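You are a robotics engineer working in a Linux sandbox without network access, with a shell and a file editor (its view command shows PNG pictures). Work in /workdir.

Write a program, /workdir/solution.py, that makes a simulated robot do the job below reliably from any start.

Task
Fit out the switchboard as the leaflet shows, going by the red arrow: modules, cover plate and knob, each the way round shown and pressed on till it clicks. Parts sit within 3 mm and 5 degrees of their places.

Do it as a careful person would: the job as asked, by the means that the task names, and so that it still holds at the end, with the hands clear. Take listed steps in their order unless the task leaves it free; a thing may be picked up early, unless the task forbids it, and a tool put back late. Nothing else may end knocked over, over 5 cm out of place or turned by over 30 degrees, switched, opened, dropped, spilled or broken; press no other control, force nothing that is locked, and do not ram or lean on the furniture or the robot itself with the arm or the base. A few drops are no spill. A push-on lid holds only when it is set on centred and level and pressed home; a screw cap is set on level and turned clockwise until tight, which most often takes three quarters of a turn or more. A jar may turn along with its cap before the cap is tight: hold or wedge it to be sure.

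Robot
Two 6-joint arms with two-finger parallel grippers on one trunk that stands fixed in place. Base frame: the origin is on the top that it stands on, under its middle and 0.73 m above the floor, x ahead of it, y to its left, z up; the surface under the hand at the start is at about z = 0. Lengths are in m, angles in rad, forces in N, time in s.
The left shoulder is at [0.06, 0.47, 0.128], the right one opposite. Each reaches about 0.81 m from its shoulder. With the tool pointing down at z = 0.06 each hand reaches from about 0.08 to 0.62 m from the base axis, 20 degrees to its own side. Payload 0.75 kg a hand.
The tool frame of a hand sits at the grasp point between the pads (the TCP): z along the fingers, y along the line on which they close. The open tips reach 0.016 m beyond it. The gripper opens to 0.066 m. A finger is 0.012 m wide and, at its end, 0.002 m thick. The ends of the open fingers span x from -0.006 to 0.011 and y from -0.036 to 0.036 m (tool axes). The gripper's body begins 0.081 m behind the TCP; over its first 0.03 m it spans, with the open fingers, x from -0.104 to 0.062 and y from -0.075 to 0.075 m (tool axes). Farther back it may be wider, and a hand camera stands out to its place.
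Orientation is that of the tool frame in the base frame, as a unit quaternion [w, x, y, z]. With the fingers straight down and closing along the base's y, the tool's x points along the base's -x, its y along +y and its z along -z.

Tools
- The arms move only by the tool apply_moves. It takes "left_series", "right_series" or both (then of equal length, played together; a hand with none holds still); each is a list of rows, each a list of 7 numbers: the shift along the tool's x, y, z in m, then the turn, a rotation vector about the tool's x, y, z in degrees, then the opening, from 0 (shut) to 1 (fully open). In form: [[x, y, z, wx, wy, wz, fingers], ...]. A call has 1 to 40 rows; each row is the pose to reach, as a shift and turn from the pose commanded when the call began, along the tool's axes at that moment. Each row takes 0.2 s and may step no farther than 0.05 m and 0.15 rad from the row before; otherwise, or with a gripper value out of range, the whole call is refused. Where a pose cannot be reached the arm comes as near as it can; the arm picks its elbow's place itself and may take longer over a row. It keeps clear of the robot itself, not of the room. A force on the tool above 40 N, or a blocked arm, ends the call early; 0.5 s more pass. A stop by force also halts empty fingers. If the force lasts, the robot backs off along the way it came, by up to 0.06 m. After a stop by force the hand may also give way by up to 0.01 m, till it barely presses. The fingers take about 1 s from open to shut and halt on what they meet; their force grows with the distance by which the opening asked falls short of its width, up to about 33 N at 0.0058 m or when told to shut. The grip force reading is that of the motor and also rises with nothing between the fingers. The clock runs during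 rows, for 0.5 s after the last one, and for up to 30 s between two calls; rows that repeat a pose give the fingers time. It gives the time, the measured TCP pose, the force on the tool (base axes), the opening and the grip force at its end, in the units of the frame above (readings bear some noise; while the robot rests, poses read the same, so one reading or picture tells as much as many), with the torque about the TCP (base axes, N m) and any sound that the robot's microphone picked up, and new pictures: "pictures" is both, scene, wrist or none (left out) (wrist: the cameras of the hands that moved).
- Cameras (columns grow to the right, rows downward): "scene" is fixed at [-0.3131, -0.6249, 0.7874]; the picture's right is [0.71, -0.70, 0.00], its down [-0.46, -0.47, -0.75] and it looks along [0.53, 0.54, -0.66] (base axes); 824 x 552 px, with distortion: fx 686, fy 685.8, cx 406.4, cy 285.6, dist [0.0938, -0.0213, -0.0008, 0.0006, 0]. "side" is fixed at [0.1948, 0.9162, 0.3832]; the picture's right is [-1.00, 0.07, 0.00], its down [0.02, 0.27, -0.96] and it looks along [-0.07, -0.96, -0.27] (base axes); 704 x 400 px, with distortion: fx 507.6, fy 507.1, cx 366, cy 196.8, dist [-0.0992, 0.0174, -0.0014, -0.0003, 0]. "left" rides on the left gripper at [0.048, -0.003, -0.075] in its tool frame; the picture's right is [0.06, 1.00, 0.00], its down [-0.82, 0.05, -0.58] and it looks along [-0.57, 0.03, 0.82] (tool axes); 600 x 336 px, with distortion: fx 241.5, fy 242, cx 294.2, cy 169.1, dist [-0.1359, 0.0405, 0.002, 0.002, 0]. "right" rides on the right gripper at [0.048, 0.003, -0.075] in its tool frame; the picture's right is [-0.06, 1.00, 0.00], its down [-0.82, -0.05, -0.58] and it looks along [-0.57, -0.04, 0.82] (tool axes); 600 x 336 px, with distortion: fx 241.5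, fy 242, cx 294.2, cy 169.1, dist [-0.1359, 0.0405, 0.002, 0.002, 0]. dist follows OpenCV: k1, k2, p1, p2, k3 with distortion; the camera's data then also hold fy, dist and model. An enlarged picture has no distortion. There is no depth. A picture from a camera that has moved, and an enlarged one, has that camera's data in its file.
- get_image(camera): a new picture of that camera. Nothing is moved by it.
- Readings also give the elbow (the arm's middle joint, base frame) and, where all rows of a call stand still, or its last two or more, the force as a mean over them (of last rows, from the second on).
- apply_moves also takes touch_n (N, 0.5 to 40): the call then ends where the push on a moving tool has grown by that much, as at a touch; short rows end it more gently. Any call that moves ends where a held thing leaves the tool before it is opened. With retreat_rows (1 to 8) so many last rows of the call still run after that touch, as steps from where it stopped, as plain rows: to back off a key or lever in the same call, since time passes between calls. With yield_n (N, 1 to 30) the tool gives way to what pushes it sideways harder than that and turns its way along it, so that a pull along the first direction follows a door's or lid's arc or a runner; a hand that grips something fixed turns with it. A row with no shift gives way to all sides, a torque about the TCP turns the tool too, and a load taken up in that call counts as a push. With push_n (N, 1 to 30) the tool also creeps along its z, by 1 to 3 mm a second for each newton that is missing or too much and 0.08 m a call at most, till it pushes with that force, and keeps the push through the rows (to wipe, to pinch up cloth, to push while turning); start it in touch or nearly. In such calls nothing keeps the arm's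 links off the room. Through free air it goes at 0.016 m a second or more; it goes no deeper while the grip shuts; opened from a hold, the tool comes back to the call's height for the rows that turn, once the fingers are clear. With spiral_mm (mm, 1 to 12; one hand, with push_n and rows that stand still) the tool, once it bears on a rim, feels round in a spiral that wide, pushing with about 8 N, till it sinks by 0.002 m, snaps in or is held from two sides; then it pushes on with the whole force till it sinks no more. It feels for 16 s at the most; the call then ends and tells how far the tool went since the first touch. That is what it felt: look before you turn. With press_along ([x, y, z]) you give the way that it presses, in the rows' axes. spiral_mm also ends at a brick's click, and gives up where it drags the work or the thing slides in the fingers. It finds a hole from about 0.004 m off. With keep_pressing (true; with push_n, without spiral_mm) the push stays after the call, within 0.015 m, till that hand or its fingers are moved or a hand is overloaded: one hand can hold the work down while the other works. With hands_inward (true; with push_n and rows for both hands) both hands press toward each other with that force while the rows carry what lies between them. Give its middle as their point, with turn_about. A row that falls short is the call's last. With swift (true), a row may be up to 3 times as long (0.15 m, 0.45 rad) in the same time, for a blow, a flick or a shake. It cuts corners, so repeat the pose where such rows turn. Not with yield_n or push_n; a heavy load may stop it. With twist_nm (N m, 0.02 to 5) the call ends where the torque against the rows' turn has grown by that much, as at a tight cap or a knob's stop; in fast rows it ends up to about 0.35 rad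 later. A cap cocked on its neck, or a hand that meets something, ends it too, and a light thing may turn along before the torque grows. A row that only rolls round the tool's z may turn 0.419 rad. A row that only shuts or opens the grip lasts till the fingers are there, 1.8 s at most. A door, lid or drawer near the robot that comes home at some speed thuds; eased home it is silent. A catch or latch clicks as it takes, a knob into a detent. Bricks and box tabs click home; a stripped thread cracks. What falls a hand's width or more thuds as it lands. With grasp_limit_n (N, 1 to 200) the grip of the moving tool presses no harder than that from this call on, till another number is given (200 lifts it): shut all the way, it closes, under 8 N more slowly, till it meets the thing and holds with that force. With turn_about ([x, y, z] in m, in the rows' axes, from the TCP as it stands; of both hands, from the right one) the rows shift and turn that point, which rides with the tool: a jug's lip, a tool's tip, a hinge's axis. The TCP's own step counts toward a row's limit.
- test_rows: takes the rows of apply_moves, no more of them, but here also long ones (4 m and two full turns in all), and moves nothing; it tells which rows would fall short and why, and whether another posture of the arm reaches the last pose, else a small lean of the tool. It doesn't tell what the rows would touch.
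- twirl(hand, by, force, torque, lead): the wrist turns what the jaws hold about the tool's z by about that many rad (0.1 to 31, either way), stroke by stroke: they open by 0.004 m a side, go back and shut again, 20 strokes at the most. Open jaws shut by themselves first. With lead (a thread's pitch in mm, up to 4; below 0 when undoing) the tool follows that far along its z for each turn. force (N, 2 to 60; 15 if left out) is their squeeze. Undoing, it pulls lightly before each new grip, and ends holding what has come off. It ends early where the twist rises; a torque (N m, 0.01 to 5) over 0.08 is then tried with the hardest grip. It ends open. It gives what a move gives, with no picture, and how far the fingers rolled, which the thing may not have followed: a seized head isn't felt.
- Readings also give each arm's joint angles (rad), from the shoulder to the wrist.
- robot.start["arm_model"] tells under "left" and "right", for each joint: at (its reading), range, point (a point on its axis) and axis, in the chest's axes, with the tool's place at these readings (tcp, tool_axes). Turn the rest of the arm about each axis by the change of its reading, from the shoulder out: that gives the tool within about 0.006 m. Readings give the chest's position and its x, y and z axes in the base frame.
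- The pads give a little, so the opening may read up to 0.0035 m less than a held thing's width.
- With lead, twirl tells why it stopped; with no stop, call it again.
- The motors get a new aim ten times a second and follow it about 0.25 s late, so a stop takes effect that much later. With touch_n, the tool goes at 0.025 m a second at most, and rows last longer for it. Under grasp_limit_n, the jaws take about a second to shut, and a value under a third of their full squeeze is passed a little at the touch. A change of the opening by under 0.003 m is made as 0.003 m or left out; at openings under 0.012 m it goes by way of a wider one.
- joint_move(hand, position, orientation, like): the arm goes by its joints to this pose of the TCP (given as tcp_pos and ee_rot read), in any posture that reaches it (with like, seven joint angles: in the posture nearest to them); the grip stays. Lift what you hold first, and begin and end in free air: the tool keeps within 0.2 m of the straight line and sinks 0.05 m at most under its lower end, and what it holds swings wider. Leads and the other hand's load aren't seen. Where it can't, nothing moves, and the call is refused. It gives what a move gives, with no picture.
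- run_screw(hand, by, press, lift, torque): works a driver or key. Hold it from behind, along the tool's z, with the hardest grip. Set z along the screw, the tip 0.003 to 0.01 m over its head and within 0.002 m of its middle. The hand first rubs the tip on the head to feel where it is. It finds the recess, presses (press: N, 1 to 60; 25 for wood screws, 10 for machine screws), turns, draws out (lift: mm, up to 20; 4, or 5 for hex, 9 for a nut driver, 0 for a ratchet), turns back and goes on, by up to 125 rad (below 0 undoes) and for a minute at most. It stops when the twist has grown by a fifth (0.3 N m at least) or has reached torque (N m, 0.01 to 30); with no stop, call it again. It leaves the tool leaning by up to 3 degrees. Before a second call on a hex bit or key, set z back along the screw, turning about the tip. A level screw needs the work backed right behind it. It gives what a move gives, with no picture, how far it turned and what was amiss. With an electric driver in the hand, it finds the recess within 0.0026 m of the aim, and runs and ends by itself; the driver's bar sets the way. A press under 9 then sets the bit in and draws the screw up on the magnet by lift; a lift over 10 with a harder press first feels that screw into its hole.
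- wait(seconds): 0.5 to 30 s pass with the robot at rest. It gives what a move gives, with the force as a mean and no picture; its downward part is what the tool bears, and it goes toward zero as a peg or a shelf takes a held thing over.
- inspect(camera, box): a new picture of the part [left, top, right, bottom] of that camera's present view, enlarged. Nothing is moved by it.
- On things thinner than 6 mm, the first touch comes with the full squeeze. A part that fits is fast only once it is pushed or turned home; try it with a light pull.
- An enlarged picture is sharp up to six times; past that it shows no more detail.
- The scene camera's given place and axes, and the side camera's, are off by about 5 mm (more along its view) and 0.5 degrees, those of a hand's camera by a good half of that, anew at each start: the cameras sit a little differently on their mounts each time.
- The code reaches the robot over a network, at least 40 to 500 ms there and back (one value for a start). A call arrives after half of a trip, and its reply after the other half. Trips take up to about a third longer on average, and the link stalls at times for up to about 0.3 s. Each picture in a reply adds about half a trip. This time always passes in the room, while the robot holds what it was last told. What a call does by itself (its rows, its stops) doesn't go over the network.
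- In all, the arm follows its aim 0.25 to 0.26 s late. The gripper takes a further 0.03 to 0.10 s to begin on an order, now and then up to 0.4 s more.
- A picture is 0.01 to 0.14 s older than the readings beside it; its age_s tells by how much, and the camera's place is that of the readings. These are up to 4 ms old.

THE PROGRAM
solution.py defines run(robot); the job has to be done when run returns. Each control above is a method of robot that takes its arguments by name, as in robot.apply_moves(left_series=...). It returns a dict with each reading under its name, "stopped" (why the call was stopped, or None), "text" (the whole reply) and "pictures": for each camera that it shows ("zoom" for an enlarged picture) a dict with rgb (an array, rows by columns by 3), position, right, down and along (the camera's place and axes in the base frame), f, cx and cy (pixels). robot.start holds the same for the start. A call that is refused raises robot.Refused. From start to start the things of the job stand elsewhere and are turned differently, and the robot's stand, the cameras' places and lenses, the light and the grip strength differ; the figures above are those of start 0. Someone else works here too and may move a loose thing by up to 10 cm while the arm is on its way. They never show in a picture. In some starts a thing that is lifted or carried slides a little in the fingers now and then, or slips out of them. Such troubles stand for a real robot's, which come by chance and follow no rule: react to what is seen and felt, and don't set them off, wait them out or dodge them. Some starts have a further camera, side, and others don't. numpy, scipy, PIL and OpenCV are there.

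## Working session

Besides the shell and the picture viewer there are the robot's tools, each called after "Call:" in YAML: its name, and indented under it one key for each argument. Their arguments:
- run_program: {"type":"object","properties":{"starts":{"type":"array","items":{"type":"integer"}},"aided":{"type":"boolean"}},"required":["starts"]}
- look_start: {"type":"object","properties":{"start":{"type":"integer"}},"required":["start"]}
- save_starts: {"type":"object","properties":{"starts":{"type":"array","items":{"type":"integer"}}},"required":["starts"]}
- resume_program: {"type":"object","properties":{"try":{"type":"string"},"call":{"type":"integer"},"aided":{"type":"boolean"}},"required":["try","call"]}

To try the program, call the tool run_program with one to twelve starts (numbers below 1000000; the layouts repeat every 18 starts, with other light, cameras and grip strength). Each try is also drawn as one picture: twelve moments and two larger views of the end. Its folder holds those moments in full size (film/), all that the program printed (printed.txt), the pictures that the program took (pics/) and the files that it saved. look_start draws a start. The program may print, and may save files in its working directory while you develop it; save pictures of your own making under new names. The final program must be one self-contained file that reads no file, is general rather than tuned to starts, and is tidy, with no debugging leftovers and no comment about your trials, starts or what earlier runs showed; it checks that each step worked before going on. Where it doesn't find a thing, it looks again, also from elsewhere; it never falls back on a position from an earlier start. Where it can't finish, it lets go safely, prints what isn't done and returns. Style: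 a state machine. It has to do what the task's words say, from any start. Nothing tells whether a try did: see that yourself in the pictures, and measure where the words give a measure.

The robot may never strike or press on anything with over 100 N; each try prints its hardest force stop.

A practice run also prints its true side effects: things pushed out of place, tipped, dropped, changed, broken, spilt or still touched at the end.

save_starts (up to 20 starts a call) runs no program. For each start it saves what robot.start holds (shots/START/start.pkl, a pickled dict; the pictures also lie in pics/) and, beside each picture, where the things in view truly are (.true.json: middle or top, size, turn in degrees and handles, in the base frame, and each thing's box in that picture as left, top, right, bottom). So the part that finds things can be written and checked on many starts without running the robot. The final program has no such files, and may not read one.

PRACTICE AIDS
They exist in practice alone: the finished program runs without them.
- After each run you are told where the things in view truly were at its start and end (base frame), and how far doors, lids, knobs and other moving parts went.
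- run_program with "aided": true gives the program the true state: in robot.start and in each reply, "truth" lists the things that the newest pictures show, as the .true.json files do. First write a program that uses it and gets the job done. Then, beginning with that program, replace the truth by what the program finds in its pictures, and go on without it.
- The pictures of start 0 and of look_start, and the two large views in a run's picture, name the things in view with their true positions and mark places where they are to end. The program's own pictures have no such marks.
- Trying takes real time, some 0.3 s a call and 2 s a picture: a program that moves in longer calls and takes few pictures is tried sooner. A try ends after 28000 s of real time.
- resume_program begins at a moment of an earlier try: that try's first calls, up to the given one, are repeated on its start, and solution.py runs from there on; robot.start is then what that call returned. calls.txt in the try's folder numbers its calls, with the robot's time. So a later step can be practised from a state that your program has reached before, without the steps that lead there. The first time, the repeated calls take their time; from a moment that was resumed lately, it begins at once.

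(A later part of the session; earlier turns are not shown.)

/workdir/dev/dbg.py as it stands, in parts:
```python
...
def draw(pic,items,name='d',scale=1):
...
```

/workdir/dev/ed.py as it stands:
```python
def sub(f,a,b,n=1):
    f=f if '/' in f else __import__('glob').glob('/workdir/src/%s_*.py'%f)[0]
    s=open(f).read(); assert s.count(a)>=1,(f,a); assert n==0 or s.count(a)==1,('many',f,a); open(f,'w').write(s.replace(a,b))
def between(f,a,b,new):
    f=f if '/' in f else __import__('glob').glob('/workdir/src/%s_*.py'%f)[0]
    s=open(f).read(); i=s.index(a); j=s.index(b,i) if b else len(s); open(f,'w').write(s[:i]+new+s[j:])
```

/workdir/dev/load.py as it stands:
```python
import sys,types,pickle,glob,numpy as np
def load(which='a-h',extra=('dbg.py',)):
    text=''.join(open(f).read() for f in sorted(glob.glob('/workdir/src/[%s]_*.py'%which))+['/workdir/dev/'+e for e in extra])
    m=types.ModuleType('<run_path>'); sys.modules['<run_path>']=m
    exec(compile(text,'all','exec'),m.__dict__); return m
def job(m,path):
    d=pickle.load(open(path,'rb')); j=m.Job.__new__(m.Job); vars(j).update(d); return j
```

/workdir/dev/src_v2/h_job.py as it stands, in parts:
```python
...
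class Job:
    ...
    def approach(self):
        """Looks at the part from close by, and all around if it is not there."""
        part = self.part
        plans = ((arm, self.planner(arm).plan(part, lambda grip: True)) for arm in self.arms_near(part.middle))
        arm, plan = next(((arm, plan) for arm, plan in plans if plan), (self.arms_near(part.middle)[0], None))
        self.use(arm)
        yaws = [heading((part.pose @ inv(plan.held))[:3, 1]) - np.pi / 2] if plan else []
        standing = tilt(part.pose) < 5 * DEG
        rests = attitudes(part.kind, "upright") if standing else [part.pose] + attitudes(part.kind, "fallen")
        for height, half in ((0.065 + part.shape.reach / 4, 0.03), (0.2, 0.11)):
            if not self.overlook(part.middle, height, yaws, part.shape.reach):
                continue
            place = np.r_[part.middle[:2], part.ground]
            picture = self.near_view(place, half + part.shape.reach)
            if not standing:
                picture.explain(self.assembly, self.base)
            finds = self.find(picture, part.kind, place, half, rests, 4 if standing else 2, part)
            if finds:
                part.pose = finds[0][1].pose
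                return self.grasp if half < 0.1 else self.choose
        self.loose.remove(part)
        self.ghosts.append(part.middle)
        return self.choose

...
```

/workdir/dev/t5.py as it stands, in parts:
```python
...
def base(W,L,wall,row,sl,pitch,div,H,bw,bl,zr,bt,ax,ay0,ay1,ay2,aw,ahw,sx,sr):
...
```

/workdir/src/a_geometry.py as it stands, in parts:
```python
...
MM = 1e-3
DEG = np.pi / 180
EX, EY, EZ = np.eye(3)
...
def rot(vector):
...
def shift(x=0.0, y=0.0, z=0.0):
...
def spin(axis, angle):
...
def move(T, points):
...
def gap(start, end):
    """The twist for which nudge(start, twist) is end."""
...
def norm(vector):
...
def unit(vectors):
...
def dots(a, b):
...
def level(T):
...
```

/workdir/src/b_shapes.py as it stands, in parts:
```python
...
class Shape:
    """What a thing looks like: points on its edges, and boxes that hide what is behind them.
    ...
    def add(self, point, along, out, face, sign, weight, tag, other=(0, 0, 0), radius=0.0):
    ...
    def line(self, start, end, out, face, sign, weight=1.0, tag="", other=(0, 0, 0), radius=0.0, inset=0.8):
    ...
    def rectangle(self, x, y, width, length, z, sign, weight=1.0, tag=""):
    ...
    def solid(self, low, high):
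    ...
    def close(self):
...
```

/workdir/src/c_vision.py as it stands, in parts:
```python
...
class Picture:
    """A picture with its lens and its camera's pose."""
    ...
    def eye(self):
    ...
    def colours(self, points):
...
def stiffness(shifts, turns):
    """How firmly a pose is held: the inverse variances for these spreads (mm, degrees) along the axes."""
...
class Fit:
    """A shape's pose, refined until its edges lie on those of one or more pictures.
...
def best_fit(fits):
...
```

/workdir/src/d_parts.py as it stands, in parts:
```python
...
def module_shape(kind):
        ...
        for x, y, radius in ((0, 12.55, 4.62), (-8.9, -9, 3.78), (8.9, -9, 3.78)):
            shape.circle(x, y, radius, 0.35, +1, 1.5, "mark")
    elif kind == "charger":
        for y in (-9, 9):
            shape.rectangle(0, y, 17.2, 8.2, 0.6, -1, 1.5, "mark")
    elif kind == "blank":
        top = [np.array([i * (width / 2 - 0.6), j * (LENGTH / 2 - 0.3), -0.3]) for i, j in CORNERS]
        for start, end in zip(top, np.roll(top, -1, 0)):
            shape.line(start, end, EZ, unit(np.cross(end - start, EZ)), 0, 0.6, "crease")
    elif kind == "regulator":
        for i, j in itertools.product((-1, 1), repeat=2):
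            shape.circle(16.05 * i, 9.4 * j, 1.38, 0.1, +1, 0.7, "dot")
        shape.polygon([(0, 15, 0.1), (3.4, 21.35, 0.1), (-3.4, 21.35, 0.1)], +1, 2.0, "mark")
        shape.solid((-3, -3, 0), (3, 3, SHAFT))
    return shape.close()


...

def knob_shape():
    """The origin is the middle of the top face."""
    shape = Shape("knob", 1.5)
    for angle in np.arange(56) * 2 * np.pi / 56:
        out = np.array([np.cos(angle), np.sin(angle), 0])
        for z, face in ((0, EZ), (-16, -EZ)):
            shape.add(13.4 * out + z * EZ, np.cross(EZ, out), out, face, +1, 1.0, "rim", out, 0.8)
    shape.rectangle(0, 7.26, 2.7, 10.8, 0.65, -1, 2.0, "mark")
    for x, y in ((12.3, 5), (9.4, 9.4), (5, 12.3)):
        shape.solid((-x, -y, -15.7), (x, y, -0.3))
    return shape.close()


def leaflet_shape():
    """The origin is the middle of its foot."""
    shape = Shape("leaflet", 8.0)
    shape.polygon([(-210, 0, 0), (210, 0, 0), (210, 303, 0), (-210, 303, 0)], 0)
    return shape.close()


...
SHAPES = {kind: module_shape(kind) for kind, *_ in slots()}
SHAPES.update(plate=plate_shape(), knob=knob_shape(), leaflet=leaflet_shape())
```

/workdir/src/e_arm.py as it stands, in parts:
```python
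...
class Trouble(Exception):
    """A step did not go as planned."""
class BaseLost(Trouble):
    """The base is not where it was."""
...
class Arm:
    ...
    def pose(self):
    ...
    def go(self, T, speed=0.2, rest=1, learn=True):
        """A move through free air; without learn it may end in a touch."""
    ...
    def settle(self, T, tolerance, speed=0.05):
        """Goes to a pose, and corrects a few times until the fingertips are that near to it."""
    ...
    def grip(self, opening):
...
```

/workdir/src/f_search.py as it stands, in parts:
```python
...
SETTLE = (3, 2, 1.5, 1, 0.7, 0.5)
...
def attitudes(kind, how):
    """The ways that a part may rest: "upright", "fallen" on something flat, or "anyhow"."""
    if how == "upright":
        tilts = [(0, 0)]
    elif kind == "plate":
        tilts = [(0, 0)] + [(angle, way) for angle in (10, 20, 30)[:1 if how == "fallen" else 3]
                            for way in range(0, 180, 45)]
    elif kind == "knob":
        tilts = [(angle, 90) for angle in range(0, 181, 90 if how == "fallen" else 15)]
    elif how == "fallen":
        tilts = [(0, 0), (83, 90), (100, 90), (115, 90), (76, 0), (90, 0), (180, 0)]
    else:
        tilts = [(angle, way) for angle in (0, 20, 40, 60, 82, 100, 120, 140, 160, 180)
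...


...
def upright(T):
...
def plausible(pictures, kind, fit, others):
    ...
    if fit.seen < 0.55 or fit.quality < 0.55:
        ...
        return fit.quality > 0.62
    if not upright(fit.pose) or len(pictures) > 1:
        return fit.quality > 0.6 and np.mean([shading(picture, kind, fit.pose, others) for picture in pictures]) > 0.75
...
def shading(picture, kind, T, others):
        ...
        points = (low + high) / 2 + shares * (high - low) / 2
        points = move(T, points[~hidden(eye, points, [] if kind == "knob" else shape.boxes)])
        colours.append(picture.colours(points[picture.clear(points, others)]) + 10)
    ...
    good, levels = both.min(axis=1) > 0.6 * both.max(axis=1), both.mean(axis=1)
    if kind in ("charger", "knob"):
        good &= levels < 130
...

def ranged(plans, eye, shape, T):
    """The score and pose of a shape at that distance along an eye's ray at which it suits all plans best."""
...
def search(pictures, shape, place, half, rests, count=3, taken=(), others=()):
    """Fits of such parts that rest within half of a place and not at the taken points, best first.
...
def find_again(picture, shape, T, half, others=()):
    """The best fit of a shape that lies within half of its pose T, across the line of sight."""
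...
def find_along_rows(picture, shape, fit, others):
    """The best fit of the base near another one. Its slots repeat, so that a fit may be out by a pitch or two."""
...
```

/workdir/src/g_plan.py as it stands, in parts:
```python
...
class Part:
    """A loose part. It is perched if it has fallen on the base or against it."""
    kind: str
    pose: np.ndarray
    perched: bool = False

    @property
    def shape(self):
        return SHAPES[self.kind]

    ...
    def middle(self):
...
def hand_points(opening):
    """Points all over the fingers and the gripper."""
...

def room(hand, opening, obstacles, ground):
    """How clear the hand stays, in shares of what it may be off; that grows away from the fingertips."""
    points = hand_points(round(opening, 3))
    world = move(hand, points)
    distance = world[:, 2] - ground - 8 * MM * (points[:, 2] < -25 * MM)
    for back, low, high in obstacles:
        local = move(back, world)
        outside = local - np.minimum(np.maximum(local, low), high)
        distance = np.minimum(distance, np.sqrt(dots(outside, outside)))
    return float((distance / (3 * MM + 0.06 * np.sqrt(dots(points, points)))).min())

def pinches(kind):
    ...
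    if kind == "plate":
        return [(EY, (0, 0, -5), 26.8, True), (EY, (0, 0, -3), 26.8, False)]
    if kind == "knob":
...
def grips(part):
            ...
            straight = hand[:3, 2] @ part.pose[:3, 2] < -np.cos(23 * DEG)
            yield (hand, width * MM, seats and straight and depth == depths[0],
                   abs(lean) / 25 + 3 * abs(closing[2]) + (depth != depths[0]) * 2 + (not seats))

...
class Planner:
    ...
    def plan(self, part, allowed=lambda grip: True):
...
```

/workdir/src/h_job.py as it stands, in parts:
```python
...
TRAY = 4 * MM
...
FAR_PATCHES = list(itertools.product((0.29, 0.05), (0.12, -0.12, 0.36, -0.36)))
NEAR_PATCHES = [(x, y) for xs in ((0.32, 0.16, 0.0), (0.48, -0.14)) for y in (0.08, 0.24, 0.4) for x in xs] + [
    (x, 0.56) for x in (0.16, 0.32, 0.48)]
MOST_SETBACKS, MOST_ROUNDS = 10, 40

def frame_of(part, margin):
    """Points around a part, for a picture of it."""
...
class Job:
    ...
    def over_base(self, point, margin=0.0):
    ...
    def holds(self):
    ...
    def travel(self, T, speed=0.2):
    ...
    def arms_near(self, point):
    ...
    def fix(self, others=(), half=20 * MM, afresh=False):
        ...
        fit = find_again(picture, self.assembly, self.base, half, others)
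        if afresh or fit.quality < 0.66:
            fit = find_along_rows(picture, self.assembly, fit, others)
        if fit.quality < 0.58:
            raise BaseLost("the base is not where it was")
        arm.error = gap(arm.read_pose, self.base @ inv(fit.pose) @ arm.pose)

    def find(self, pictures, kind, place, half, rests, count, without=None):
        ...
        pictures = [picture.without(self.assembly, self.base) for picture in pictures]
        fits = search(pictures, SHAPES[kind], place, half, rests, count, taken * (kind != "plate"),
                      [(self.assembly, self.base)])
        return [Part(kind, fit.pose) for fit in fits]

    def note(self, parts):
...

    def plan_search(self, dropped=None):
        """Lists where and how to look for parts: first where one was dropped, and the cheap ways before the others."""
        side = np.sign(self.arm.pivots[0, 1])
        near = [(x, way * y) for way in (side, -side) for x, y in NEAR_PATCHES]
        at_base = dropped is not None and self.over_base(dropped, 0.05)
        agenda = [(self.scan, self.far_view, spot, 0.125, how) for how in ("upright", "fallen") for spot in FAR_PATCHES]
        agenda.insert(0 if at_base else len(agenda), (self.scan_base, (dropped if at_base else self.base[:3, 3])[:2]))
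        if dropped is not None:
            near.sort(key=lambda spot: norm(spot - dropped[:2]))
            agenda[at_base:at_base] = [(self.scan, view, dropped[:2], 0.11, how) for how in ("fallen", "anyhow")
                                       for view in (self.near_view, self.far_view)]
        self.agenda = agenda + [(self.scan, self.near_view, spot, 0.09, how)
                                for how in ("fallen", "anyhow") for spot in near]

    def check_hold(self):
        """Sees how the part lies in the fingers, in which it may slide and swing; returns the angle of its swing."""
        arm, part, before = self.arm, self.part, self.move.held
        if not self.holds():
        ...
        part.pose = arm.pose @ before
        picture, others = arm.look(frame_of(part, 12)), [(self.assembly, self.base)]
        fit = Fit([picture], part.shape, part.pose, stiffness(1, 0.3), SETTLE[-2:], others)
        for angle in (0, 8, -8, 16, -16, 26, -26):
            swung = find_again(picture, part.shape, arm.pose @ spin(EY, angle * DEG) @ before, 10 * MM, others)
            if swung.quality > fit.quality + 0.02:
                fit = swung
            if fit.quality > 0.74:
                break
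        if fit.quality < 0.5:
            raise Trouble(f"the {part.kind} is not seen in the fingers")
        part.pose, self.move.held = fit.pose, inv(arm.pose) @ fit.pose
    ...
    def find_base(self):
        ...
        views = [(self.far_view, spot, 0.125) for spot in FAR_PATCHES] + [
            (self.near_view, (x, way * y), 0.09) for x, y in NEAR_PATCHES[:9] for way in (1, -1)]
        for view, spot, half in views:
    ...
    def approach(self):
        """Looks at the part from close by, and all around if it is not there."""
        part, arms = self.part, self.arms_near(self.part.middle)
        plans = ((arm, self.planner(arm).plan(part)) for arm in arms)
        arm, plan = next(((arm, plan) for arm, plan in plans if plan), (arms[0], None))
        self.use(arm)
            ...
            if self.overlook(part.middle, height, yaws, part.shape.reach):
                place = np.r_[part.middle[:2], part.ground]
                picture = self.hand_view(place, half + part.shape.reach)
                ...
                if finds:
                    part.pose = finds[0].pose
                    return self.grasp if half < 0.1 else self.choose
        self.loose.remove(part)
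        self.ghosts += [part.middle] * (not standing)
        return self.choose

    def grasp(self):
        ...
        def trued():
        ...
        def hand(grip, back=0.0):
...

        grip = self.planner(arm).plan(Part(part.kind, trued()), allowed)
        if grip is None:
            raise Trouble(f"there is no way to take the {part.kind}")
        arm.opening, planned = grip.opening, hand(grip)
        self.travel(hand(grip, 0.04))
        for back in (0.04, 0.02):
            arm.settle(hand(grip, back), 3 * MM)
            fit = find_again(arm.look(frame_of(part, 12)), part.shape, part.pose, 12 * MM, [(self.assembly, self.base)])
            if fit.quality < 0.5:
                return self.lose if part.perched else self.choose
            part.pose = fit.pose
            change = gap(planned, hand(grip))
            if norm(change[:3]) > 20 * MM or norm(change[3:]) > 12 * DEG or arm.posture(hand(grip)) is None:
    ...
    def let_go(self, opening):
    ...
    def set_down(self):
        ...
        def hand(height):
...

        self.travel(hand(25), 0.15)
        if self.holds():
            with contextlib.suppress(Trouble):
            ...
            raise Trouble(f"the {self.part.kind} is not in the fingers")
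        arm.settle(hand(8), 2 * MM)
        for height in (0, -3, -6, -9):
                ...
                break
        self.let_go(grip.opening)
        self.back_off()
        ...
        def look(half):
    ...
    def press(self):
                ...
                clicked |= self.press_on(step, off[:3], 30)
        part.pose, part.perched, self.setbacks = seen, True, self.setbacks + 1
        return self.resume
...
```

View /workdir/pics/v.png

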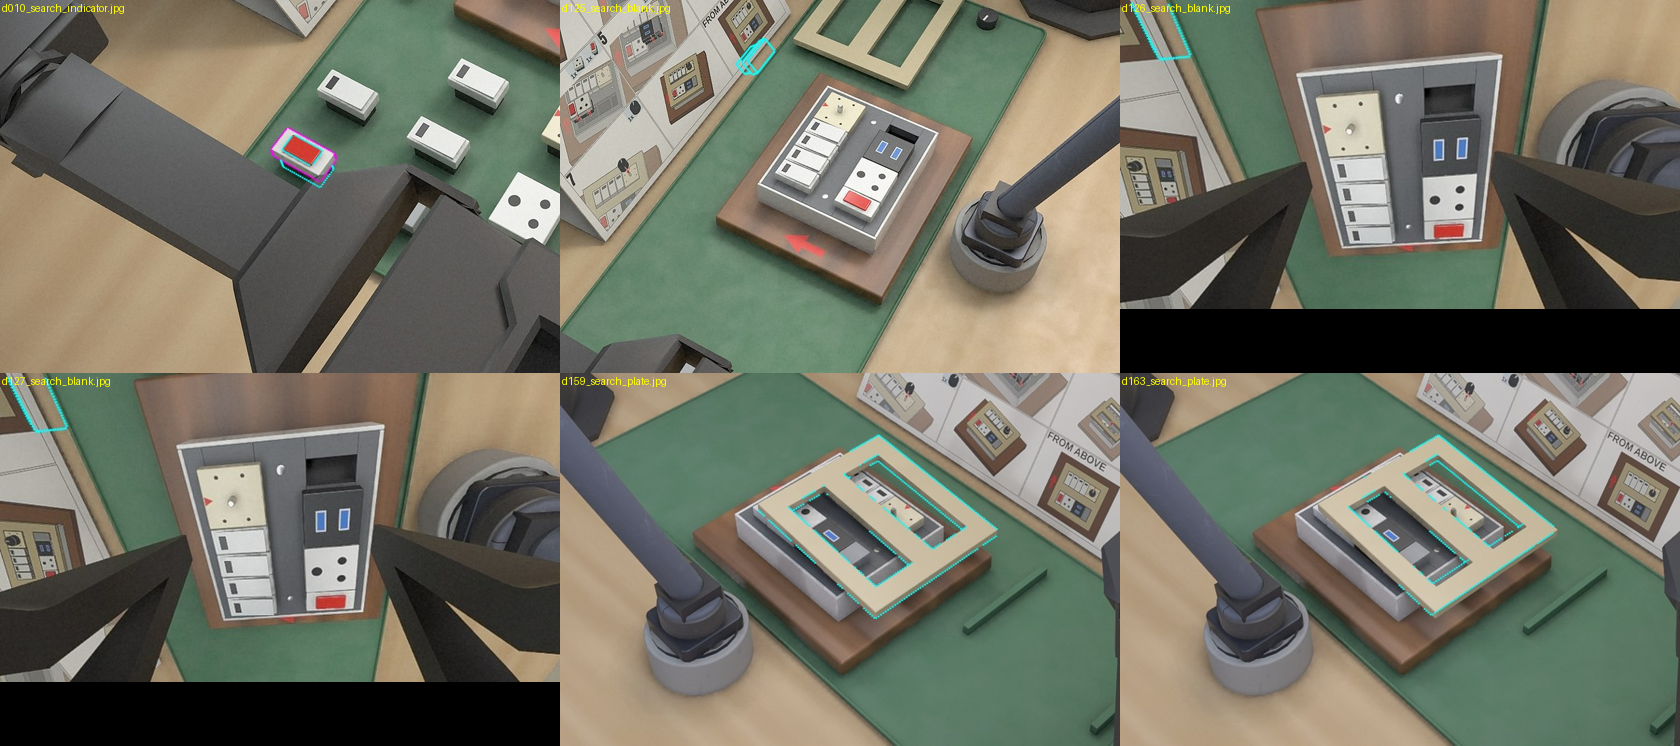

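```bash
cd /workdir/dev; cat > e1.py <<'EOF'
from ed import *
# in-hand check
between('h','''        picture, others = arm.look(frame_of(part, 12))''','''        if fit.quality < 0.5:
            raise Trouble(f"the {part.kind} is not seen in''','''        picture, others = arm.look(frame_of(part, 12)), [(self.assembly, self.base)]
        fit = Fit([picture], part.shape, part.pose, stiffness(1, 0.3), SETTLE[-2:], others)
        slid = Fit([picture], part.shape, part.pose, stiffness(6, 3), SETTLE, others)
        fit = slid if slid.quality > fit.quality + 0.04 else fit
        if fit.quality < 0.76:
            swung = best_fit(find_again(picture, part.shape, arm.pose @ spin(EY, angle * DEG) @ before, 10 * MM, others)
                             for angle in (0, 8, -8, 16, -16, 26, -26))
            fit = swung if swung.quality > fit.quality + 0.12 else fit
''')
sub('d','unit(np.cross(end - start, EZ)), 0, 0.6, "crease")','unit(np.cross(end - start, EZ)), 0, 0.4, "crease")')
# fix
between('h','''        if afresh or fit.quality < 0.66:''','''        arm.error = gap(arm.read_pose''','''        if afresh or fit.quality < 0.66:
            other = find_along_rows(picture, self.assembly, fit, others)
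            fit = other if afresh or other.quality > fit.quality + 0.1 else fit
        if fit.quality < (0.42 if norm(gap(self.base, fit.pose)[:3]) < 8 * MM else 0.58):
            raise BaseLost("the base is not where it was")
''')
# set down
between('h','''        arm.settle(hand(8), 2 * MM)''','''        self.let_go(grip.opening)''','''        arm.settle(hand(16), 2 * MM)
        for height in range(12, -16, -3):
            arm.go(hand(height), 0.02, 2, learn=False)
            if arm.pose[2, 3] - hand(height)[2, 3] > 4 * MM or arm.force[2] > 12:
                break
''')
sub('h','self.travel(hand(25), 0.15)\n        if self.holds():','self.travel(hand(30), 0.15)\n        if self.holds():')
# plate grips
sub('g','''        return [(EY, (0, 0, -5), 26.8, True), (EY, (0, 0, -3), 26.8, False)]''','''        return [(EY, (x, 0, z), 26.8, z == -5 and abs(x) < 20) for x in (0, 14, -14, 28, -28) for z in (-5, -3)]''')
sub('g','''abs(lean) / 25 + 3 * abs(closing[2]) + (depth != depths[0]) * 2 + (not seats))''','''abs(lean) / 25 + 3 * abs(closing[2]) + abs(middle[0]) / 5 + 2 * (depth != depths[0]) + (not seats))''')
sub('g','''    perched: bool = False

''','''    perched: bool = False
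    refusals: int = 0

''')
sub('g','''    """A loose part. It is perched if it has fallen on the base or against it."""''','''    """A loose part. It is perched if it has fallen on the base or against it; refusals counts the failed plans."""''')
sub('g','''def room(hand, opening, obstacles, ground):
    """How clear the hand stays, in shares of what it may be off; that grows away from the fingertips."""
    points = hand_points(round(opening, 3))
    world = move(hand, points)
    distance = world[:, 2] - ground - 8 * MM * (points[:, 2] < -25 * MM)
    for back, low, high in obstacles:
        local = move(back, world)
        outside = local - np.minimum(np.maximum(local, low), high)
        distance = np.minimum(distance, np.sqrt(dots(outside, outside)))
''','''def distances(points, obstacles):
    """How far each point is from the nearest obstacle."""
    nearest = np.full(len(points), np.inf)
    for back, low, high in obstacles:
        local = move(back, points)
        outside = local - np.minimum(np.maximum(local, low), high)
        nearest = np.minimum(nearest, np.sqrt(dots(outside, outside)))
    return nearest


def room(hand, opening, obstacles, ground):
    """How clear the hand stays, in shares of what it may be off; that grows away from the fingertips."""
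    points = hand_points(round(opening, 3))
    world = move(hand, points)
    distance = np.minimum(distances(world, obstacles), world[:, 2] - ground - 8 * MM * (points[:, 2] < -25 * MM))
''')
sub('h','''        return [Part(kind, fit.pose) for fit in fits]
''','''        parts = [Part(kind, fit.pose) for fit in fits]
        return [part for part in parts
                if part.ground > self.floor - 25 * MM and distances([part.middle], self.fixtures)[0] > 2 * MM]
''')
between('h','    def plan_search(','    def check_hold','''    def plan_search(self, dropped=None):
        """Lists where and how to look for parts: first where one was dropped, and the cheap ways before the others."""
        side = np.sign(self.arm.pivots[0, 1])
        near = [(x, way * y) for patches in (INNER_PATCHES, OUTER_PATCHES) for way in (side, -side) for x, y in patches]
        first, last = [], [(self.scan_base, self.base[:2, 3])]
        if dropped is not None:
            near.sort(key=lambda spot: norm(spot - dropped[:2]))
            first = [(self.scan, view, dropped[:2], 0.11, how)
                     for how in ("fallen", "anyhow") for view in (self.near_view, self.far_view)]
            on_base, last = [(self.scan_base, dropped[:2])], []
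            first = on_base + first if self.over_base(dropped, 0.05) else first + on_base
        self.agenda = [
            *first, *((self.scan, self.far_view, spot, 0.125, how) for how in ("upright", "fallen") for spot in FAR_PATCHES),
            *((self.scan, self.near_view, spot, 0.09, "fallen") for spot in near),
            *last, *((self.scan, self.near_view, spot, 0.09, "anyhow") for spot in near)]

''')
between('h','NEAR_PATCHES = ','MOST_SETBACKS','''INNER_PATCHES = [(x, y) for y in (0.24, 0.08, 0.4) for x in (0.16, 0.32, 0.0)]
OUTER_PATCHES = [(x, y) for y in (0.08, 0.24, 0.4) for x in (0.48, -0.14)] + [(x, 0.56) for x in (0.16, 0.32, 0.48)]
''')
sub('h','''(self.near_view, (x, way * y), 0.09) for x, y in NEAR_PATCHES[:9] for way in (1, -1)]''','''(self.near_view, (x, way * y), 0.09) for x, y in sorted(INNER_PATCHES, key=norm) for way in (1, -1)]''')
sub('h','''        part, arms = self.part, self.arms_near(self.part.middle)
''','''        part = self.part
        arms = self.arms_near(part.middle)[::-1 if part.refusals else 1]
''')
sub('h','''next(((arm, plan) for arm, plan in plans if plan), (arms[0], None))''','''next(((arm, plan) for arm, plan in plans if plan), (self.arms_near(part.middle)[0], None))''')
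sub('h','''                place = np.r_[part.middle[:2], part.ground]''','''                place = np.r_[part.middle[:2], max(part.ground, self.floor - 2 * TRAY)]''')
sub('h','''        self.loose.remove(part)
        self.ghosts += [part.middle] * (not standing)
        return self.choose
''','''        return self.dismiss

    def dismiss(self):
        """Strikes off a find that is no such part or has gone. If it seemed a fallen one, its place is left out."""
        self.loose.remove(self.part)
        self.ghosts += [self.part.middle] * (not upright(self.part.pose))
        return self.choose
''')
sub('h','''        if grip is None:
            raise Trouble(f"there is no way''','''        if grip is None:
            part.refusals += 1
            if part.refusals > 2:
                return self.dismiss
            raise Trouble(f"there is no way''')
EOF
python3 e1.py; python3 t20.py /workdir/runs/026_start9/job0793.pkl; cd ..;  awk '/DROP knob/{p=1} p' runs/026_start14/trace.txt | grep -v -E '^   (settle|push|grip)' | cut -c1-170 | head -90
```

```text
/workdir/runs/026_start9/job0793.pkl plate [ 0.21 -0.03  0.08] 4 True
   left [w27 lean0>4 tilt0 0.2s] SEAT
   right [w27 lean0>4 tilt0 0.3s] SEAT
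   DROP knob [46.9 37.4 66.4] y-2 t1
TROUBLE test drop ['insert:1673', 'descend:789']
   truth [224.0 -52.0 85.0] y-150 t87
recover knob call 989 t 1349
press knob call 992 t 1353
   see 175 base q0.85 v0.76 [-0.9 0.7 1.0] [-0.2 0.2 -0.3]
   off None
the knob is not in its seat
lose knob call 997 t 1359
   blocked by robot
   see 176 base q0.70 v0.91 [0.8 0.0 -0.4] [0.1 -0.1 -0.3]
   see 177 base q0.69 v0.91 [0.1 -0.3 -0.1] [-0.1 -0.1 -0.1]
   see 178 base q0.70 v0.89 [-0.6 -0.8 -0.4] [-0.1 -0.1 -0.2]
   truth [224.0 -52.0 85.0] y-150 t87
   search 182 knob [221.0 -36.0 59.0] p4 n13 7s 0.86 [220.9 -38.8 84.4] y21 t92 | 0.86 [220.9 -38.8 84.4] y21 t92
approach knob call 1017 t 1390
   plan right 0.2s bench [420.1 -511.4 18.1] y150 t10 w26/40 z[0.16 -0.58 -0.8] x[0.3 -0.7 0.6]
grasp knob call 1017 t 1390
   blocked by robot
   plan right 4.0s bench [360.1 -438.8 18.1] y0 t10 w26/34 z[0.55 -0.53 -0.65] x[0.0 0.8 -0.6]
   see 183 knob q0.82 v0.74 [0.0 2.8 3.3] [-6.5 12.3 0.3]
approach knob call 1022 t 1399
   plan right 0.1s bench [420.8 -511.3 18.1] y-150 t10 w26/40 z[0.38 -0.49 -0.78] x[0.2 -0.8 0.6]
grasp knob call 1022 t 1399
   blocked by robot
   blocked by robot
   blocked by robot
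   plan right 1.6s bench [360.1 -436.9 20.2] y0 t25 w26/40 z[0.36 -0.39 -0.85] x[-0.2 0.8 -0.5]
   see 184 knob q0.75 v0.74 [0.6 -0.9 -0.4] [0.5 0.8 -0.3]
   see 185 knob q0.75 v0.74 [-0.2 -0.4 -0.0] [0.4 0.1 -0.1]
   see 186 knob q0.54 v0.91 [-0.1 -0.0 0.1] [-0.4 -0.1 0.1]
   see 187 knob q0.48 v0.88 [0.0 0.2 0.2] [-8.8 17.9 0.5]
   see 188 knob q0.55 v0.92 [-0.4 0.1 0.7] [3.1 1.5 1.6]
   see 189 knob q0.39 v0.84 [-0.9 1.6 1.8] [-8.1 17.2 4.0]
   see 190 knob q0.23 v0.92 [-0.5 0.9 0.6] [-5.3 18.8 -5.4]
   see 191 knob q0.40 v0.78 [-2.0 3.7 3.7] [4.9 -11.0 -5.6]
   see 192 knob q0.24 v0.91 [-1.4 1.3 -6.2] [3.7 -18.1 8.0]
set_down knob call 1034 t 1411
   see 193 knob q0.55 v0.89 [-0.0 0.2 -0.1] [-1.0 -0.0 -0.0]
   see 194 knob q0.46 v0.87 [0.0 0.1 0.0] [-1.7 -3.6 -12.8]
   see 195 knob q0.57 v0.89 [-0.1 -0.5 0.5] [4.3 -0.1 0.1]
   see 196 knob q0.38 v0.84 [0.1 -0.8 2.0] [-0.3 2.2 13.1]
   see 197 knob q0.22 v0.92 [0.0 0.0 1.0] [0.7 13.0 15.1]
   see 198 knob q0.40 v0.78 [0.2 -1.7 5.1] [-0.4 -0.2 6.6]
   see 199 knob q0.15 v0.87 [-7.0 -3.9 -2.0] [-0.1 -15.5 -12.9]
approach knob call 1047 t 1433
   plan right 0.2s seat w26/40 z[0.0 -0.17 -0.98] x[-0.0 -1.0 0.2]
   search 200 knob [363.0 -440.0 -4.0] p1 n4 1s 0.97 [369.5 -449.5 1.3] y130 t178 | 0.73 [370.4 -441.9 2.2] y2 t126
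grasp knob call 1054 t 1442
   plan right 1.3s bench [363.9 -433.5 13.4] y-30 t90 w26/40 z[0.26 0.72 -0.64] x[-0.2 -0.6 -0.8]
   see 201 knob q0.86 v1.00 [-9.5 4.2 -4.7] [-1.3 2.9 -20.0]
approach knob call 1058 t 1447
   plan right 0.5s bench [423.9 -516.6 13.1] y30 t102 w26/40 z[-0.56 -0.21 -0.8] x[-0.8 -0.3 0.6]
   search 202 knob [361.0 -445.0 -5.0] p1 n4 1s 1.00 [370.1 -449.7 1.2] y124 t179 | 1.00 [370.1 -449.7 1.2] y-179 t179
grasp knob call 1064 t 1455
   plan right 1.4s bench [366.7 -436.3 13.4] y-60 t90 w26/40 z[-0.05 0.76 -0.64] x[0.0 -0.6 -0.8]
   see 203 knob q0.86 v1.00 [-9.2 1.8 -4.1] [-1.3 4.3 -0.1]
   see 204 knob q0.86 v1.00 [1.7 1.1 -0.2] [0.1 0.3 -0.0]
   see 205 knob q0.62 v0.88 [0.1 5.6 -1.4] [-2.5 -1.6 -19.7]
set_down knob call 1076 t 1469
   see 206 knob q0.95 v0.86 [0.4 -0.1 -2.7] [-2.3 4.1 -1.7]
TROUBLE a pose is out of reach ['set_down:1645', 'settle:775', 'go:764', 'reach:727']
   truth [365.0 -442.0 39.0] y-65 t92
recover knob call 1082 t 1486
set_down knob call 1084 t 1490
   see 207 knob q0.97 v0.86 [0.1 0.0 -1.0] [-0.4 0.7 -0.0]
approach knob call 1094 t 1504
   plan right 0.2s bench [421.7 -507.3 20.2] y28 t25 w26/40 z[-0.43 -0.26 -0.87] x[-0.8 -0.4 0.5]
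   search 208 knob [364.0 -440.0 -3.0] p1 n4 1s 0.96 [369.7 -439.2 12.5] y117 t89 | 0.96 [369.8 -439.2 12.3] y118 t89
grasp knob call 1101 t 1513
   plan right 0.8s bench [420.4 -510.7 17.1] y0 t5 w26/40 z[-0.53 -0.28 -0.8] x[-0.7 -0.4 0.6]
   see 209 knob q0.52 v1.00 [1.0 -0.6 1.4] [0.4 -0.8 1.1]
   see 210 knob q0.54 v1.00 [-0.6 1.3 -0.6] [-11.5 -6.6 -0.3]
approach knob call 1107 t 1519
   plan right 0.1s bench [361.3 -440.8 18.1] y0 t10 w26/40 z[-0.7 -0.17 -0.69] x[0.5 0.5 -0.7]
   search 211 knob [363.0 -442.0 -1.0] p1 n4 1s 0.92 [353.4 -447.8 13.1] y133 t92 | 0.92 [353.4 -447.8 13.1] y-149 t92
grasp knob call 1114 t 1528
   plan right 0.7s bench [421.7 -512.9 20.2] y120 t25 w26/40 z[0.35 0.07 -0.93] x[0.8 0.5 0.3]
   see 212 knob q0.88 v1.00 [0.3 3.9 1.0] [-0.5 1.0 -0.3]
   see 213 knob q0.93 v1.00 [0.6 1.0 1.4] [0.3 -0.5 0.2]
   see 214 knob q0.89 v0.91 [0.7 0.3 -0.1] [-0.3 0.5 0.3]
set_down knob call 1124 t 1538
   see 215 knob q0.95 v0.89 [-0.0 -0.0 -0.0] [-0.0 -0.1 -0.0]
approach knob call 1134 t 1558
   plan right 0.2s seat w26/40 z[-0.08 0.15 -0.98] x[-0.5 0.8 0.2]
   search 216 knob [422.0 -510.0 2.0] p1 n4 1s 1.00 [415.2 -517.2 2.1] y125 t177
grasp knob call 1138 t 1563
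   plan right 1.1s bench [363.9 -433.5 13.4] y-30 t90 w26/40 z[0.32 0.69 -0.64] x[-0.3 -0.6 -0.8]
   see 217 knob q0.86 v1.00 [-7.8 6.6 -5.8] [0.9 3.9 6.5]
   see 218 knob q0.82 v1.00 [1.5 -0.7 0.4] [-0.5 0.2 0.0]
```

```bash
cd /workdir; awk '/see 217 knob/{p=1} p' runs/026_start14/trace.txt | grep -v -E '^   (settle|push|grip|see|block)' | cut -c1-150 | head -70; cd runs/026_start14;  python3 ../../dev/mont.py 4 420 d181* d185* d186* d193* d200* d205* d208* d209* d211* d213* d214* d215*
```

```text
set_down knob call 1151 t 1579
approach knob call 1163 t 1603
   plan right 0.1s bench [360.4 -439.5 17.1] y0 t5 w26/40 z[-0.37 -0.67 -0.64] x[0.3 0.5 -0.8]
   search 221 knob [364.0 -439.0 -4.0] p1 n4 1s 0.98 [360.7 -452.5 12.9] y-30 t92 | 0.98 [360.7 -452.5 12.9] y152 t92
grasp knob call 1167 t 1608
   plan right 2.1s bench [421.3 -509.4 18.1] y60 t10 w26/40 z[0.42 0.44 -0.79] x[0.3 0.7 0.6]
approach knob call 1174 t 1613
   plan right 0.1s bench [361.3 -440.8 18.1] y0 t10 w26/40 z[0.24 0.67 -0.71] x[-0.5 -0.5 -0.7]
   search 223 knob [358.0 -442.0 -4.0] p1 n4 1s 0.95 [370.3 -437.6 12.8] y-31 t89 | 0.95 [370.3 -437.6 12.8] y144 t89
grasp knob call 1181 t 1622
   plan right 2.4s bench [360.8 -438.9 18.1] y0 t10 w26/40 z[-0.56 -0.47 -0.68] x[0.2 0.7 -0.7]
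approach knob call 1192 t 1633
   plan right 0.1s bench [360.7 -439.8 17.1] y0 t5 w26/40 z[-0.48 -0.6 -0.64] x[0.2 0.6 -0.8]
   search 225 knob [368.0 -445.0 1.0] p1 n4 1s 0.99 [360.4 -452.9 12.9] y149 t92 | 0.99 [360.4 -452.9 12.9] y-28 t92
grasp knob call 1196 t 1638
   plan right 0.8s bench [359.8 -439.5 17.1] y0 t5 w26/40 z[0.39 0.66 -0.64] x[-0.4 -0.5 -0.8]
approach knob call 1203 t 1648
   plan right 0.1s bench [358.9 -439.4 18.1] y0 t10 w26/40 z[0.46 0.53 -0.71] x[-0.3 -0.7 -0.7]
   search 227 knob [357.0 -439.0 -4.0] p1 n4 1s 0.95 [370.4 -437.2 12.4] y-31 t89 | 0.95 [370.4 -437.2 12.4] y149 t89
grasp knob call 1207 t 1652
   plan right 2.8s bench [360.8 -438.9 18.1] y0 t10 w26/34 z[-0.57 -0.47 -0.68] x[0.2 0.7 -0.7]
approach knob call 1221 t 1665
   plan right 0.2s bench [360.7 -439.8 17.1] y0 t5 w26/40 z[-0.48 -0.61 -0.63] x[0.2 0.6 -0.8]
   search 230 knob [368.0 -444.0 1.0] p1 n4 1s 0.98 [360.5 -453.0 12.5] y153 t92 | 0.98 [360.5 -453.0 12.6] y-32 t92
grasp knob call 1225 t 1670
   plan right 0.8s bench [359.5 -439.8 17.1] y0 t5 w26/40 z[0.31 0.71 -0.63] x[-0.5 -0.5 -0.8]
approach knob call 1234 t 1681
   plan right 0.1s bench [359.5 -439.8 17.1] y0 t5 w26/40 z[0.42 0.64 -0.64] x[-0.3 -0.6 -0.8]
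   search 233 knob [358.0 -439.0 -4.0] p1 n4 1s 0.96 [370.3 -437.4 12.8] y-31 t89 | 0.96 [370.2 -437.6 13.2] y-29 t89
grasp knob call 1238 t 1686
   plan right 0.8s bench [420.4 -510.7 17.1] y-90 t5 w26/40 z[-0.2 -0.58 -0.79] x[-0.5 -0.6 0.6]
approach knob call 1244 t 1691
   plan right 0.2s bench [360.1 -440.1 16.0] y0 t0 w26/40 z[-0.33 -0.69 -0.64] x[0.4 0.5 -0.8]
   search 236 knob [371.0 -440.0 2.0] p1 n4 1s 0.99 [360.7 -452.8 13.1] y149 t91 | 0.99 [360.7 -452.8 13.1] y149 t91
grasp knob call 1251 t 1701
   plan right 0.9s bench [359.8 -439.5 17.1] y0 t5 w26/40 z[0.34 0.69 -0.64] x[-0.4 -0.5 -0.8]
approach knob call 1258 t 1711
   plan right 0.1s bench [359.5 -439.8 17.1] y0 t5 w26/40 z[0.43 0.63 -0.64] x[-0.3 -0.6 -0.8]
   search 238 knob [357.0 -439.0 -4.0] p1 n4 1s 0.95 [370.3 -437.5 12.9] y-31 t89 | 0.95 [370.3 -437.5 12.9] y-29 t89
grasp knob call 1262 t 1715
   plan right 0.9s bench [360.4 -439.5 17.1] y0 t5 w26/40 z[-0.53 -0.57 -0.62] x[0.2 0.6 -0.7]
TROUBLE the knob is not seen in the fingers ['grasp:1621', 'check_hold:1460']
   truth [368.0 -444.0 33.0] y145 t87
recover knob call 1277 t 1735
set_down knob call 1279 t 1739
approach knob call 1291 t 1761
   plan right 0.1s seat w26/40 z[-0.01 0.0 -1.0] x[-0.5 -0.9 -0.0]
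   search 255 knob [363.0 -439.0 -5.0] p1 n1 0s 0.97 [367.2 -441.9 16.2] y102 t1
grasp knob call 1298 t 1770
   plan right 0.8s seat w26/40 z[0.0 0.0 -1.0] x[-1.0 -0.2 0.0]
insert knob call 1308 t 1780
   descend 1.0 [0.1 0.6 7.5] [0.3 -0.0 0.0] F[-0.0 0.0 2.0]
   descend 0.6 [-0.9 0.6 3.8] [-0.3 -0.2 -0.0] F[0.0 0.0 2.0]
   descend 0.6 [0.5 -0.3 3.9] [-0.1 -0.2 -0.1] F[1.0 0.0 3.0]
   descend 0 [0.3 -0.4 -3.3] [0.0 -0.1 0.1] F[-1.0 -1.0 1.0]
   sink [0.3 -0.3 -6.3] [0.0 -0.1 0.1] F[-1.0 1.0 2.0]
press knob call 1335 t 1824
   off [0.1 0.4 0.6 -0.6 0.2 0.5]
   descend 0.8 [0.5 0.4 2.4]
   ! ['heard: snap']
   off [-0.0 0.2 -0.8 -0.6 0.2 -0.1]
finish  call 1356 t 1851
stop  call 1358 t 1855
```

View /workdir/pics/v.png

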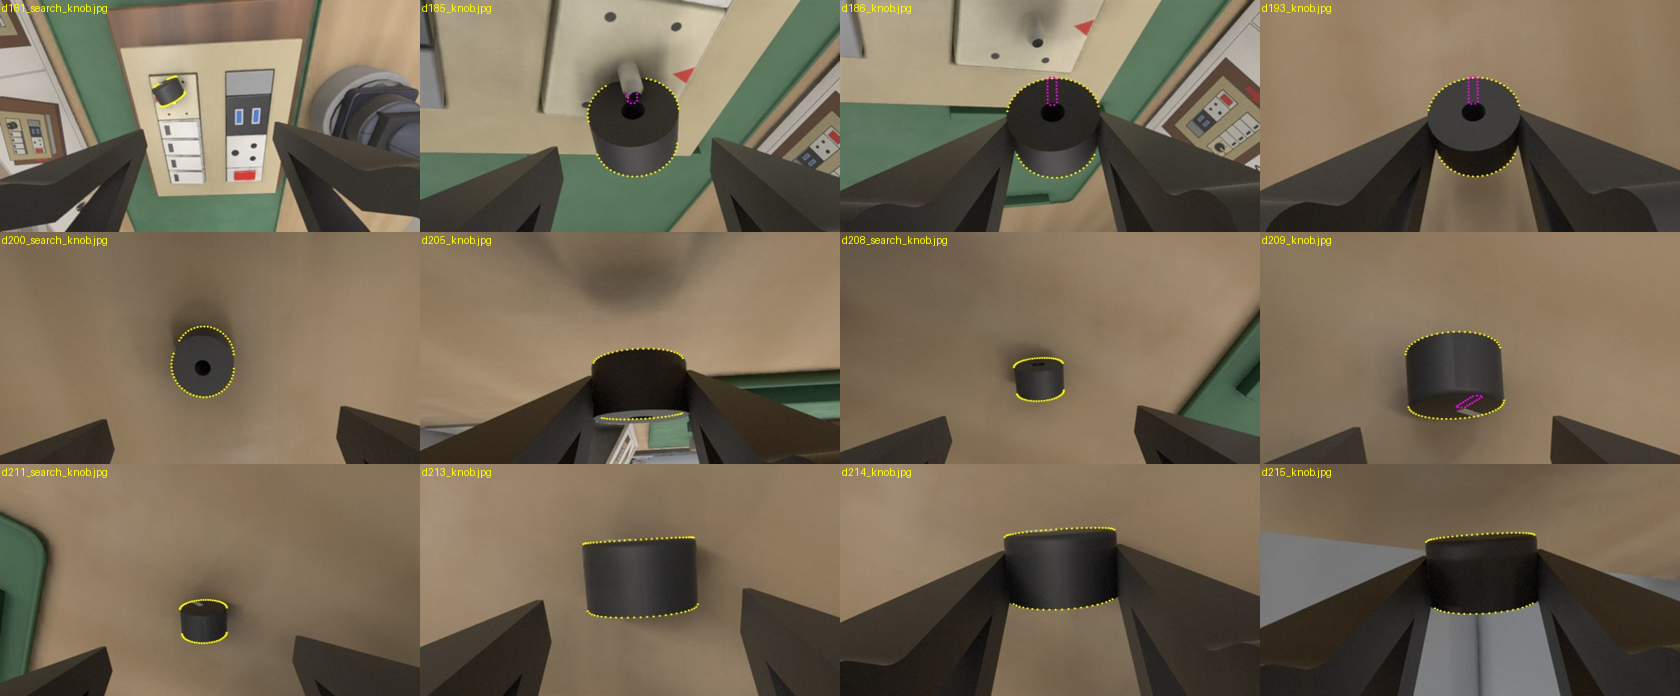

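```bash
cd /workdir/dev; cat > e1.py <<'EOF'
from ed import *
between('d','def knob_shape():','def leaflet_shape','''def knob_shape(kind):
    """The origin is the middle of the top face. A drum is a knob without its mark, for when it has fallen."""
    shape = Shape(kind, 1.5)
    for angle in np.arange(56) * 2 * np.pi / 56:
        out, before, after = (rot(EZ * (angle + k * np.pi / 56)) @ EX for k in (0, -1, 1))
        for z, face in ((0, EZ), (-16, -EZ)):
            shape.add(13.4 * out + z * EZ, np.cross(EZ, out), out, face, +1, 1.0, "rim", out, 0.8)
        if kind == "drum":
            shape.line(13.4 * out, 13.4 * out - 16 * EZ, out, before, +1, 1.0, "side", after, inset=2)
    if kind == "knob":
        shape.rectangle(0, 7.26, 2.7, 10.8, 0.65, -1, 2.0, "mark")
    for x, y in ((12.3, 5), (9.4, 9.4), (5, 12.3)):
        shape.solid((-x, -y, -15.7), (x, y, -0.3))
    return shape.close()


''')
sub('d','knob=knob_shape(), ','knob=knob_shape("knob"), drum=knob_shape("drum"), ')
sub('f','for angle in range(0, 181, 90 if how == "fallen" else 15)]','for angle in range(0, 91, 90 if how == "fallen" else 15)]')
sub('f','if not upright(fit.pose) or len(pictures) > 1:','if not upright(fit.pose) or len(pictures) > 1 or kind == "drum":')
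sub('f','[] if kind == "knob" else shape.boxes','[] if kind == "drum" else shape.boxes')
sub('f','if kind in ("charger", "knob"):','if kind in ("charger", "drum"):')
sub('f','''def ranged(''','''def way_round(pictures, T, before):
    """A drum's pose with its top at the marked face. Where neither face shows, it lies the same way as before."""
    flip = shift(z=-16 * MM) @ spin(EX, np.pi)
    picture = max(pictures, key=lambda picture: abs(unit(picture.eye - T[:3, 3]) @ T[:3, 2]))
    near = T if (picture.eye - T[:3, 3]) @ T[:3, 2] > 0 else T @ flip
    if unit(picture.eye - near[:3, 3]) @ near[:3, 2] < 0.25:
        return T if T[:3, 2] @ before[:3, 2] > 0 else T @ flip
    disc = [rot(EZ * angle * DEG) @ EX * radius * MM for angle in range(0, 360, 10) for radius in (4, 6, 8)]
    levels = picture.colours(move(near, disc)).mean(axis=1) + 10
    return near if np.percentile(levels, 97) > 1.5 * np.median(levels) else near @ flip


def ranged(''')
sub('g','''    """A loose part. It is perched if it has fallen on the base or against it; refusals counts the failed plans."""
    kind: str
    pose: np.ndarray
    perched: bool = False
''','''    """A loose part.

    It is plain if it is a knob whose mark has not been located, and perched if it has fallen on the base or
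    against it. refusals counts how often no way to take it was found.
    """
    kind: str
    pose: np.ndarray
    plain: bool = False
    perched: bool = False
''')
sub('g','return SHAPES[self.kind]','return SHAPES["drum" if self.plain else self.kind]')
sub('g','seats and straight and depth == depths[0],','seats and straight and depth == depths[0] and not part.plain,')
between('h','''        fits = search(pictures, SHAPES[kind], place, half, rests, count''','''        return [part for part in parts''','''        plain = kind == "knob" and len(rests) > 1
        fits = search(pictures, SHAPES["drum" if plain else kind], place, half, rests, count,
                      taken * (kind != "plate"), [(self.assembly, self.base)])
        parts = [Part(kind, way_round(pictures, fit.pose, (without or fit).pose) if plain else fit.pose, plain)
                 for fit in fits]
''')
sub('h','''                    part.pose = finds[0].pose
                    return self.grasp if half < 0.1 else self.choose''','''                    part.pose, part.plain = finds[0].pose, finds[0].plain
                    if part.plain and upright(part.pose):
                        part.pose = level(part.pose)
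                        return self.choose
                    return self.grasp if half < 0.1 else self.choose''')
sub('h','''plan(Part(part.kind, trued()), allowed)''','''plan(Part(part.kind, trued(), part.plain), allowed)''')
sub('h','''            fit = find_again(arm.look(frame_of(part, 12)), part.shape, part.pose, 12 * MM, [(self.assembly, self.base)])
            if fit.quality < 0.5:
                return self.lose if part.perched else self.choose
            part.pose = fit.pose
''','''            picture = arm.look(frame_of(part, 12))
            fit = find_again(picture, part.shape, part.pose, 12 * MM, [(self.assembly, self.base)])
            if fit.quality < 0.5:
                return self.lose if part.perched else self.choose
            part.pose = way_round([picture], fit.pose, part.pose) if part.plain else fit.pose
''')
sub('h','part.pose, part.perched, self.setbacks = seen, True, self.setbacks + 1','part.pose, part.plain, part.perched = seen, False, True\n        self.setbacks += 1')
EOF
python3 e1.py; cat > t25.py <<'EOF'
from load import *
import json
from PIL import Image
m=load(); globals().update({k:v for k,v in vars(m).items() if not k.startswith('__')})
def pic(p):
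    d=json.load(open(p[:-3]+'json')); d['rgb']=np.array(Image.open(p).convert('RGB')); return Picture(d)
n=0
for p in sorted(glob.glob('/workdir/runs/026_start14/pics/1[0-2]??_zoom.png')):
    P=pic(p); c=int(p.split('/')[-1][:4])
    if not 1047<c<1270: continue
    ray=P.pose[:3,:3]@np.r_[(P.size/2-P.centre)/P.focal,1]; place=P.eye+ray*(0.01-P.eye[2])/ray[2]; place[2]=-0.002
    if not 0.1<P.eye[2]<0.2: continue
    f=search([P],SHAPES['drum'],place,0.02,attitudes('knob','fallen'),2)
    if not f: print(c,'none'); continue
    T=f[0].pose; W=way_round([P],T,T); face=unit(P.eye-W[:3,3])@W[:3,2]
    print(c,'q%.2f'%f[0].quality,W[:3,2].round(1),'face %.2f'%face,end=' | '); draw(P,[(SHAPES['knob'],W)],'%d_%.2f'%(c,face))
EOF
cd /tmp/w; rm -f *; python3 /workdir/dev/t25.py;  python3 /workdir/dev/mont.py 5 330 $(ls d*.jpg | head -20)
```

```text
1085 none
1091 none
1093 none
1097 none
1101 q0.72 [ 0.  -0.4 -0.9] face -0.82 | 1117 q0.91 [ 0. -0. -1.] face -0.95 | 1128 none
1145 q0.74 [-0.9 -0.4  0.1] face 0.21 | 1150 none
1165 q0.97 [0.9 0.4 0.1] face -0.35 | 1169 q0.92 [0.9 0.5 0.1] face 0.28 | 1171 q0.92 [0.9 0.5 0.1] face 0.20 | 1178 q0.94 [0.9 0.4 0.1] face 0.34 | 1182 q0.91 [0.9 0.4 0. ] face -0.06 | 1184 q0.94 [0.9 0.4 0.1] face 0.02 | 1188 q0.80 [-0.9 -0.5 -0. ] face -0.20 | 1203 q1.00 [ 0. -0. -1.] face -0.95 | 1220 q0.80 [-0.5 -0.8 -0. ] face 0.11 | 1232 q0.98 [0.6 0.8 0.1] face 0.36 | 1239 q0.95 [0.6 0.8 0. ] face -0.33 | 1246 q0.97 [0.6 0.8 0.1] face -0.37 | 1262 q0.97 [0.6 0.8 0. ] face 0.33 | 
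```

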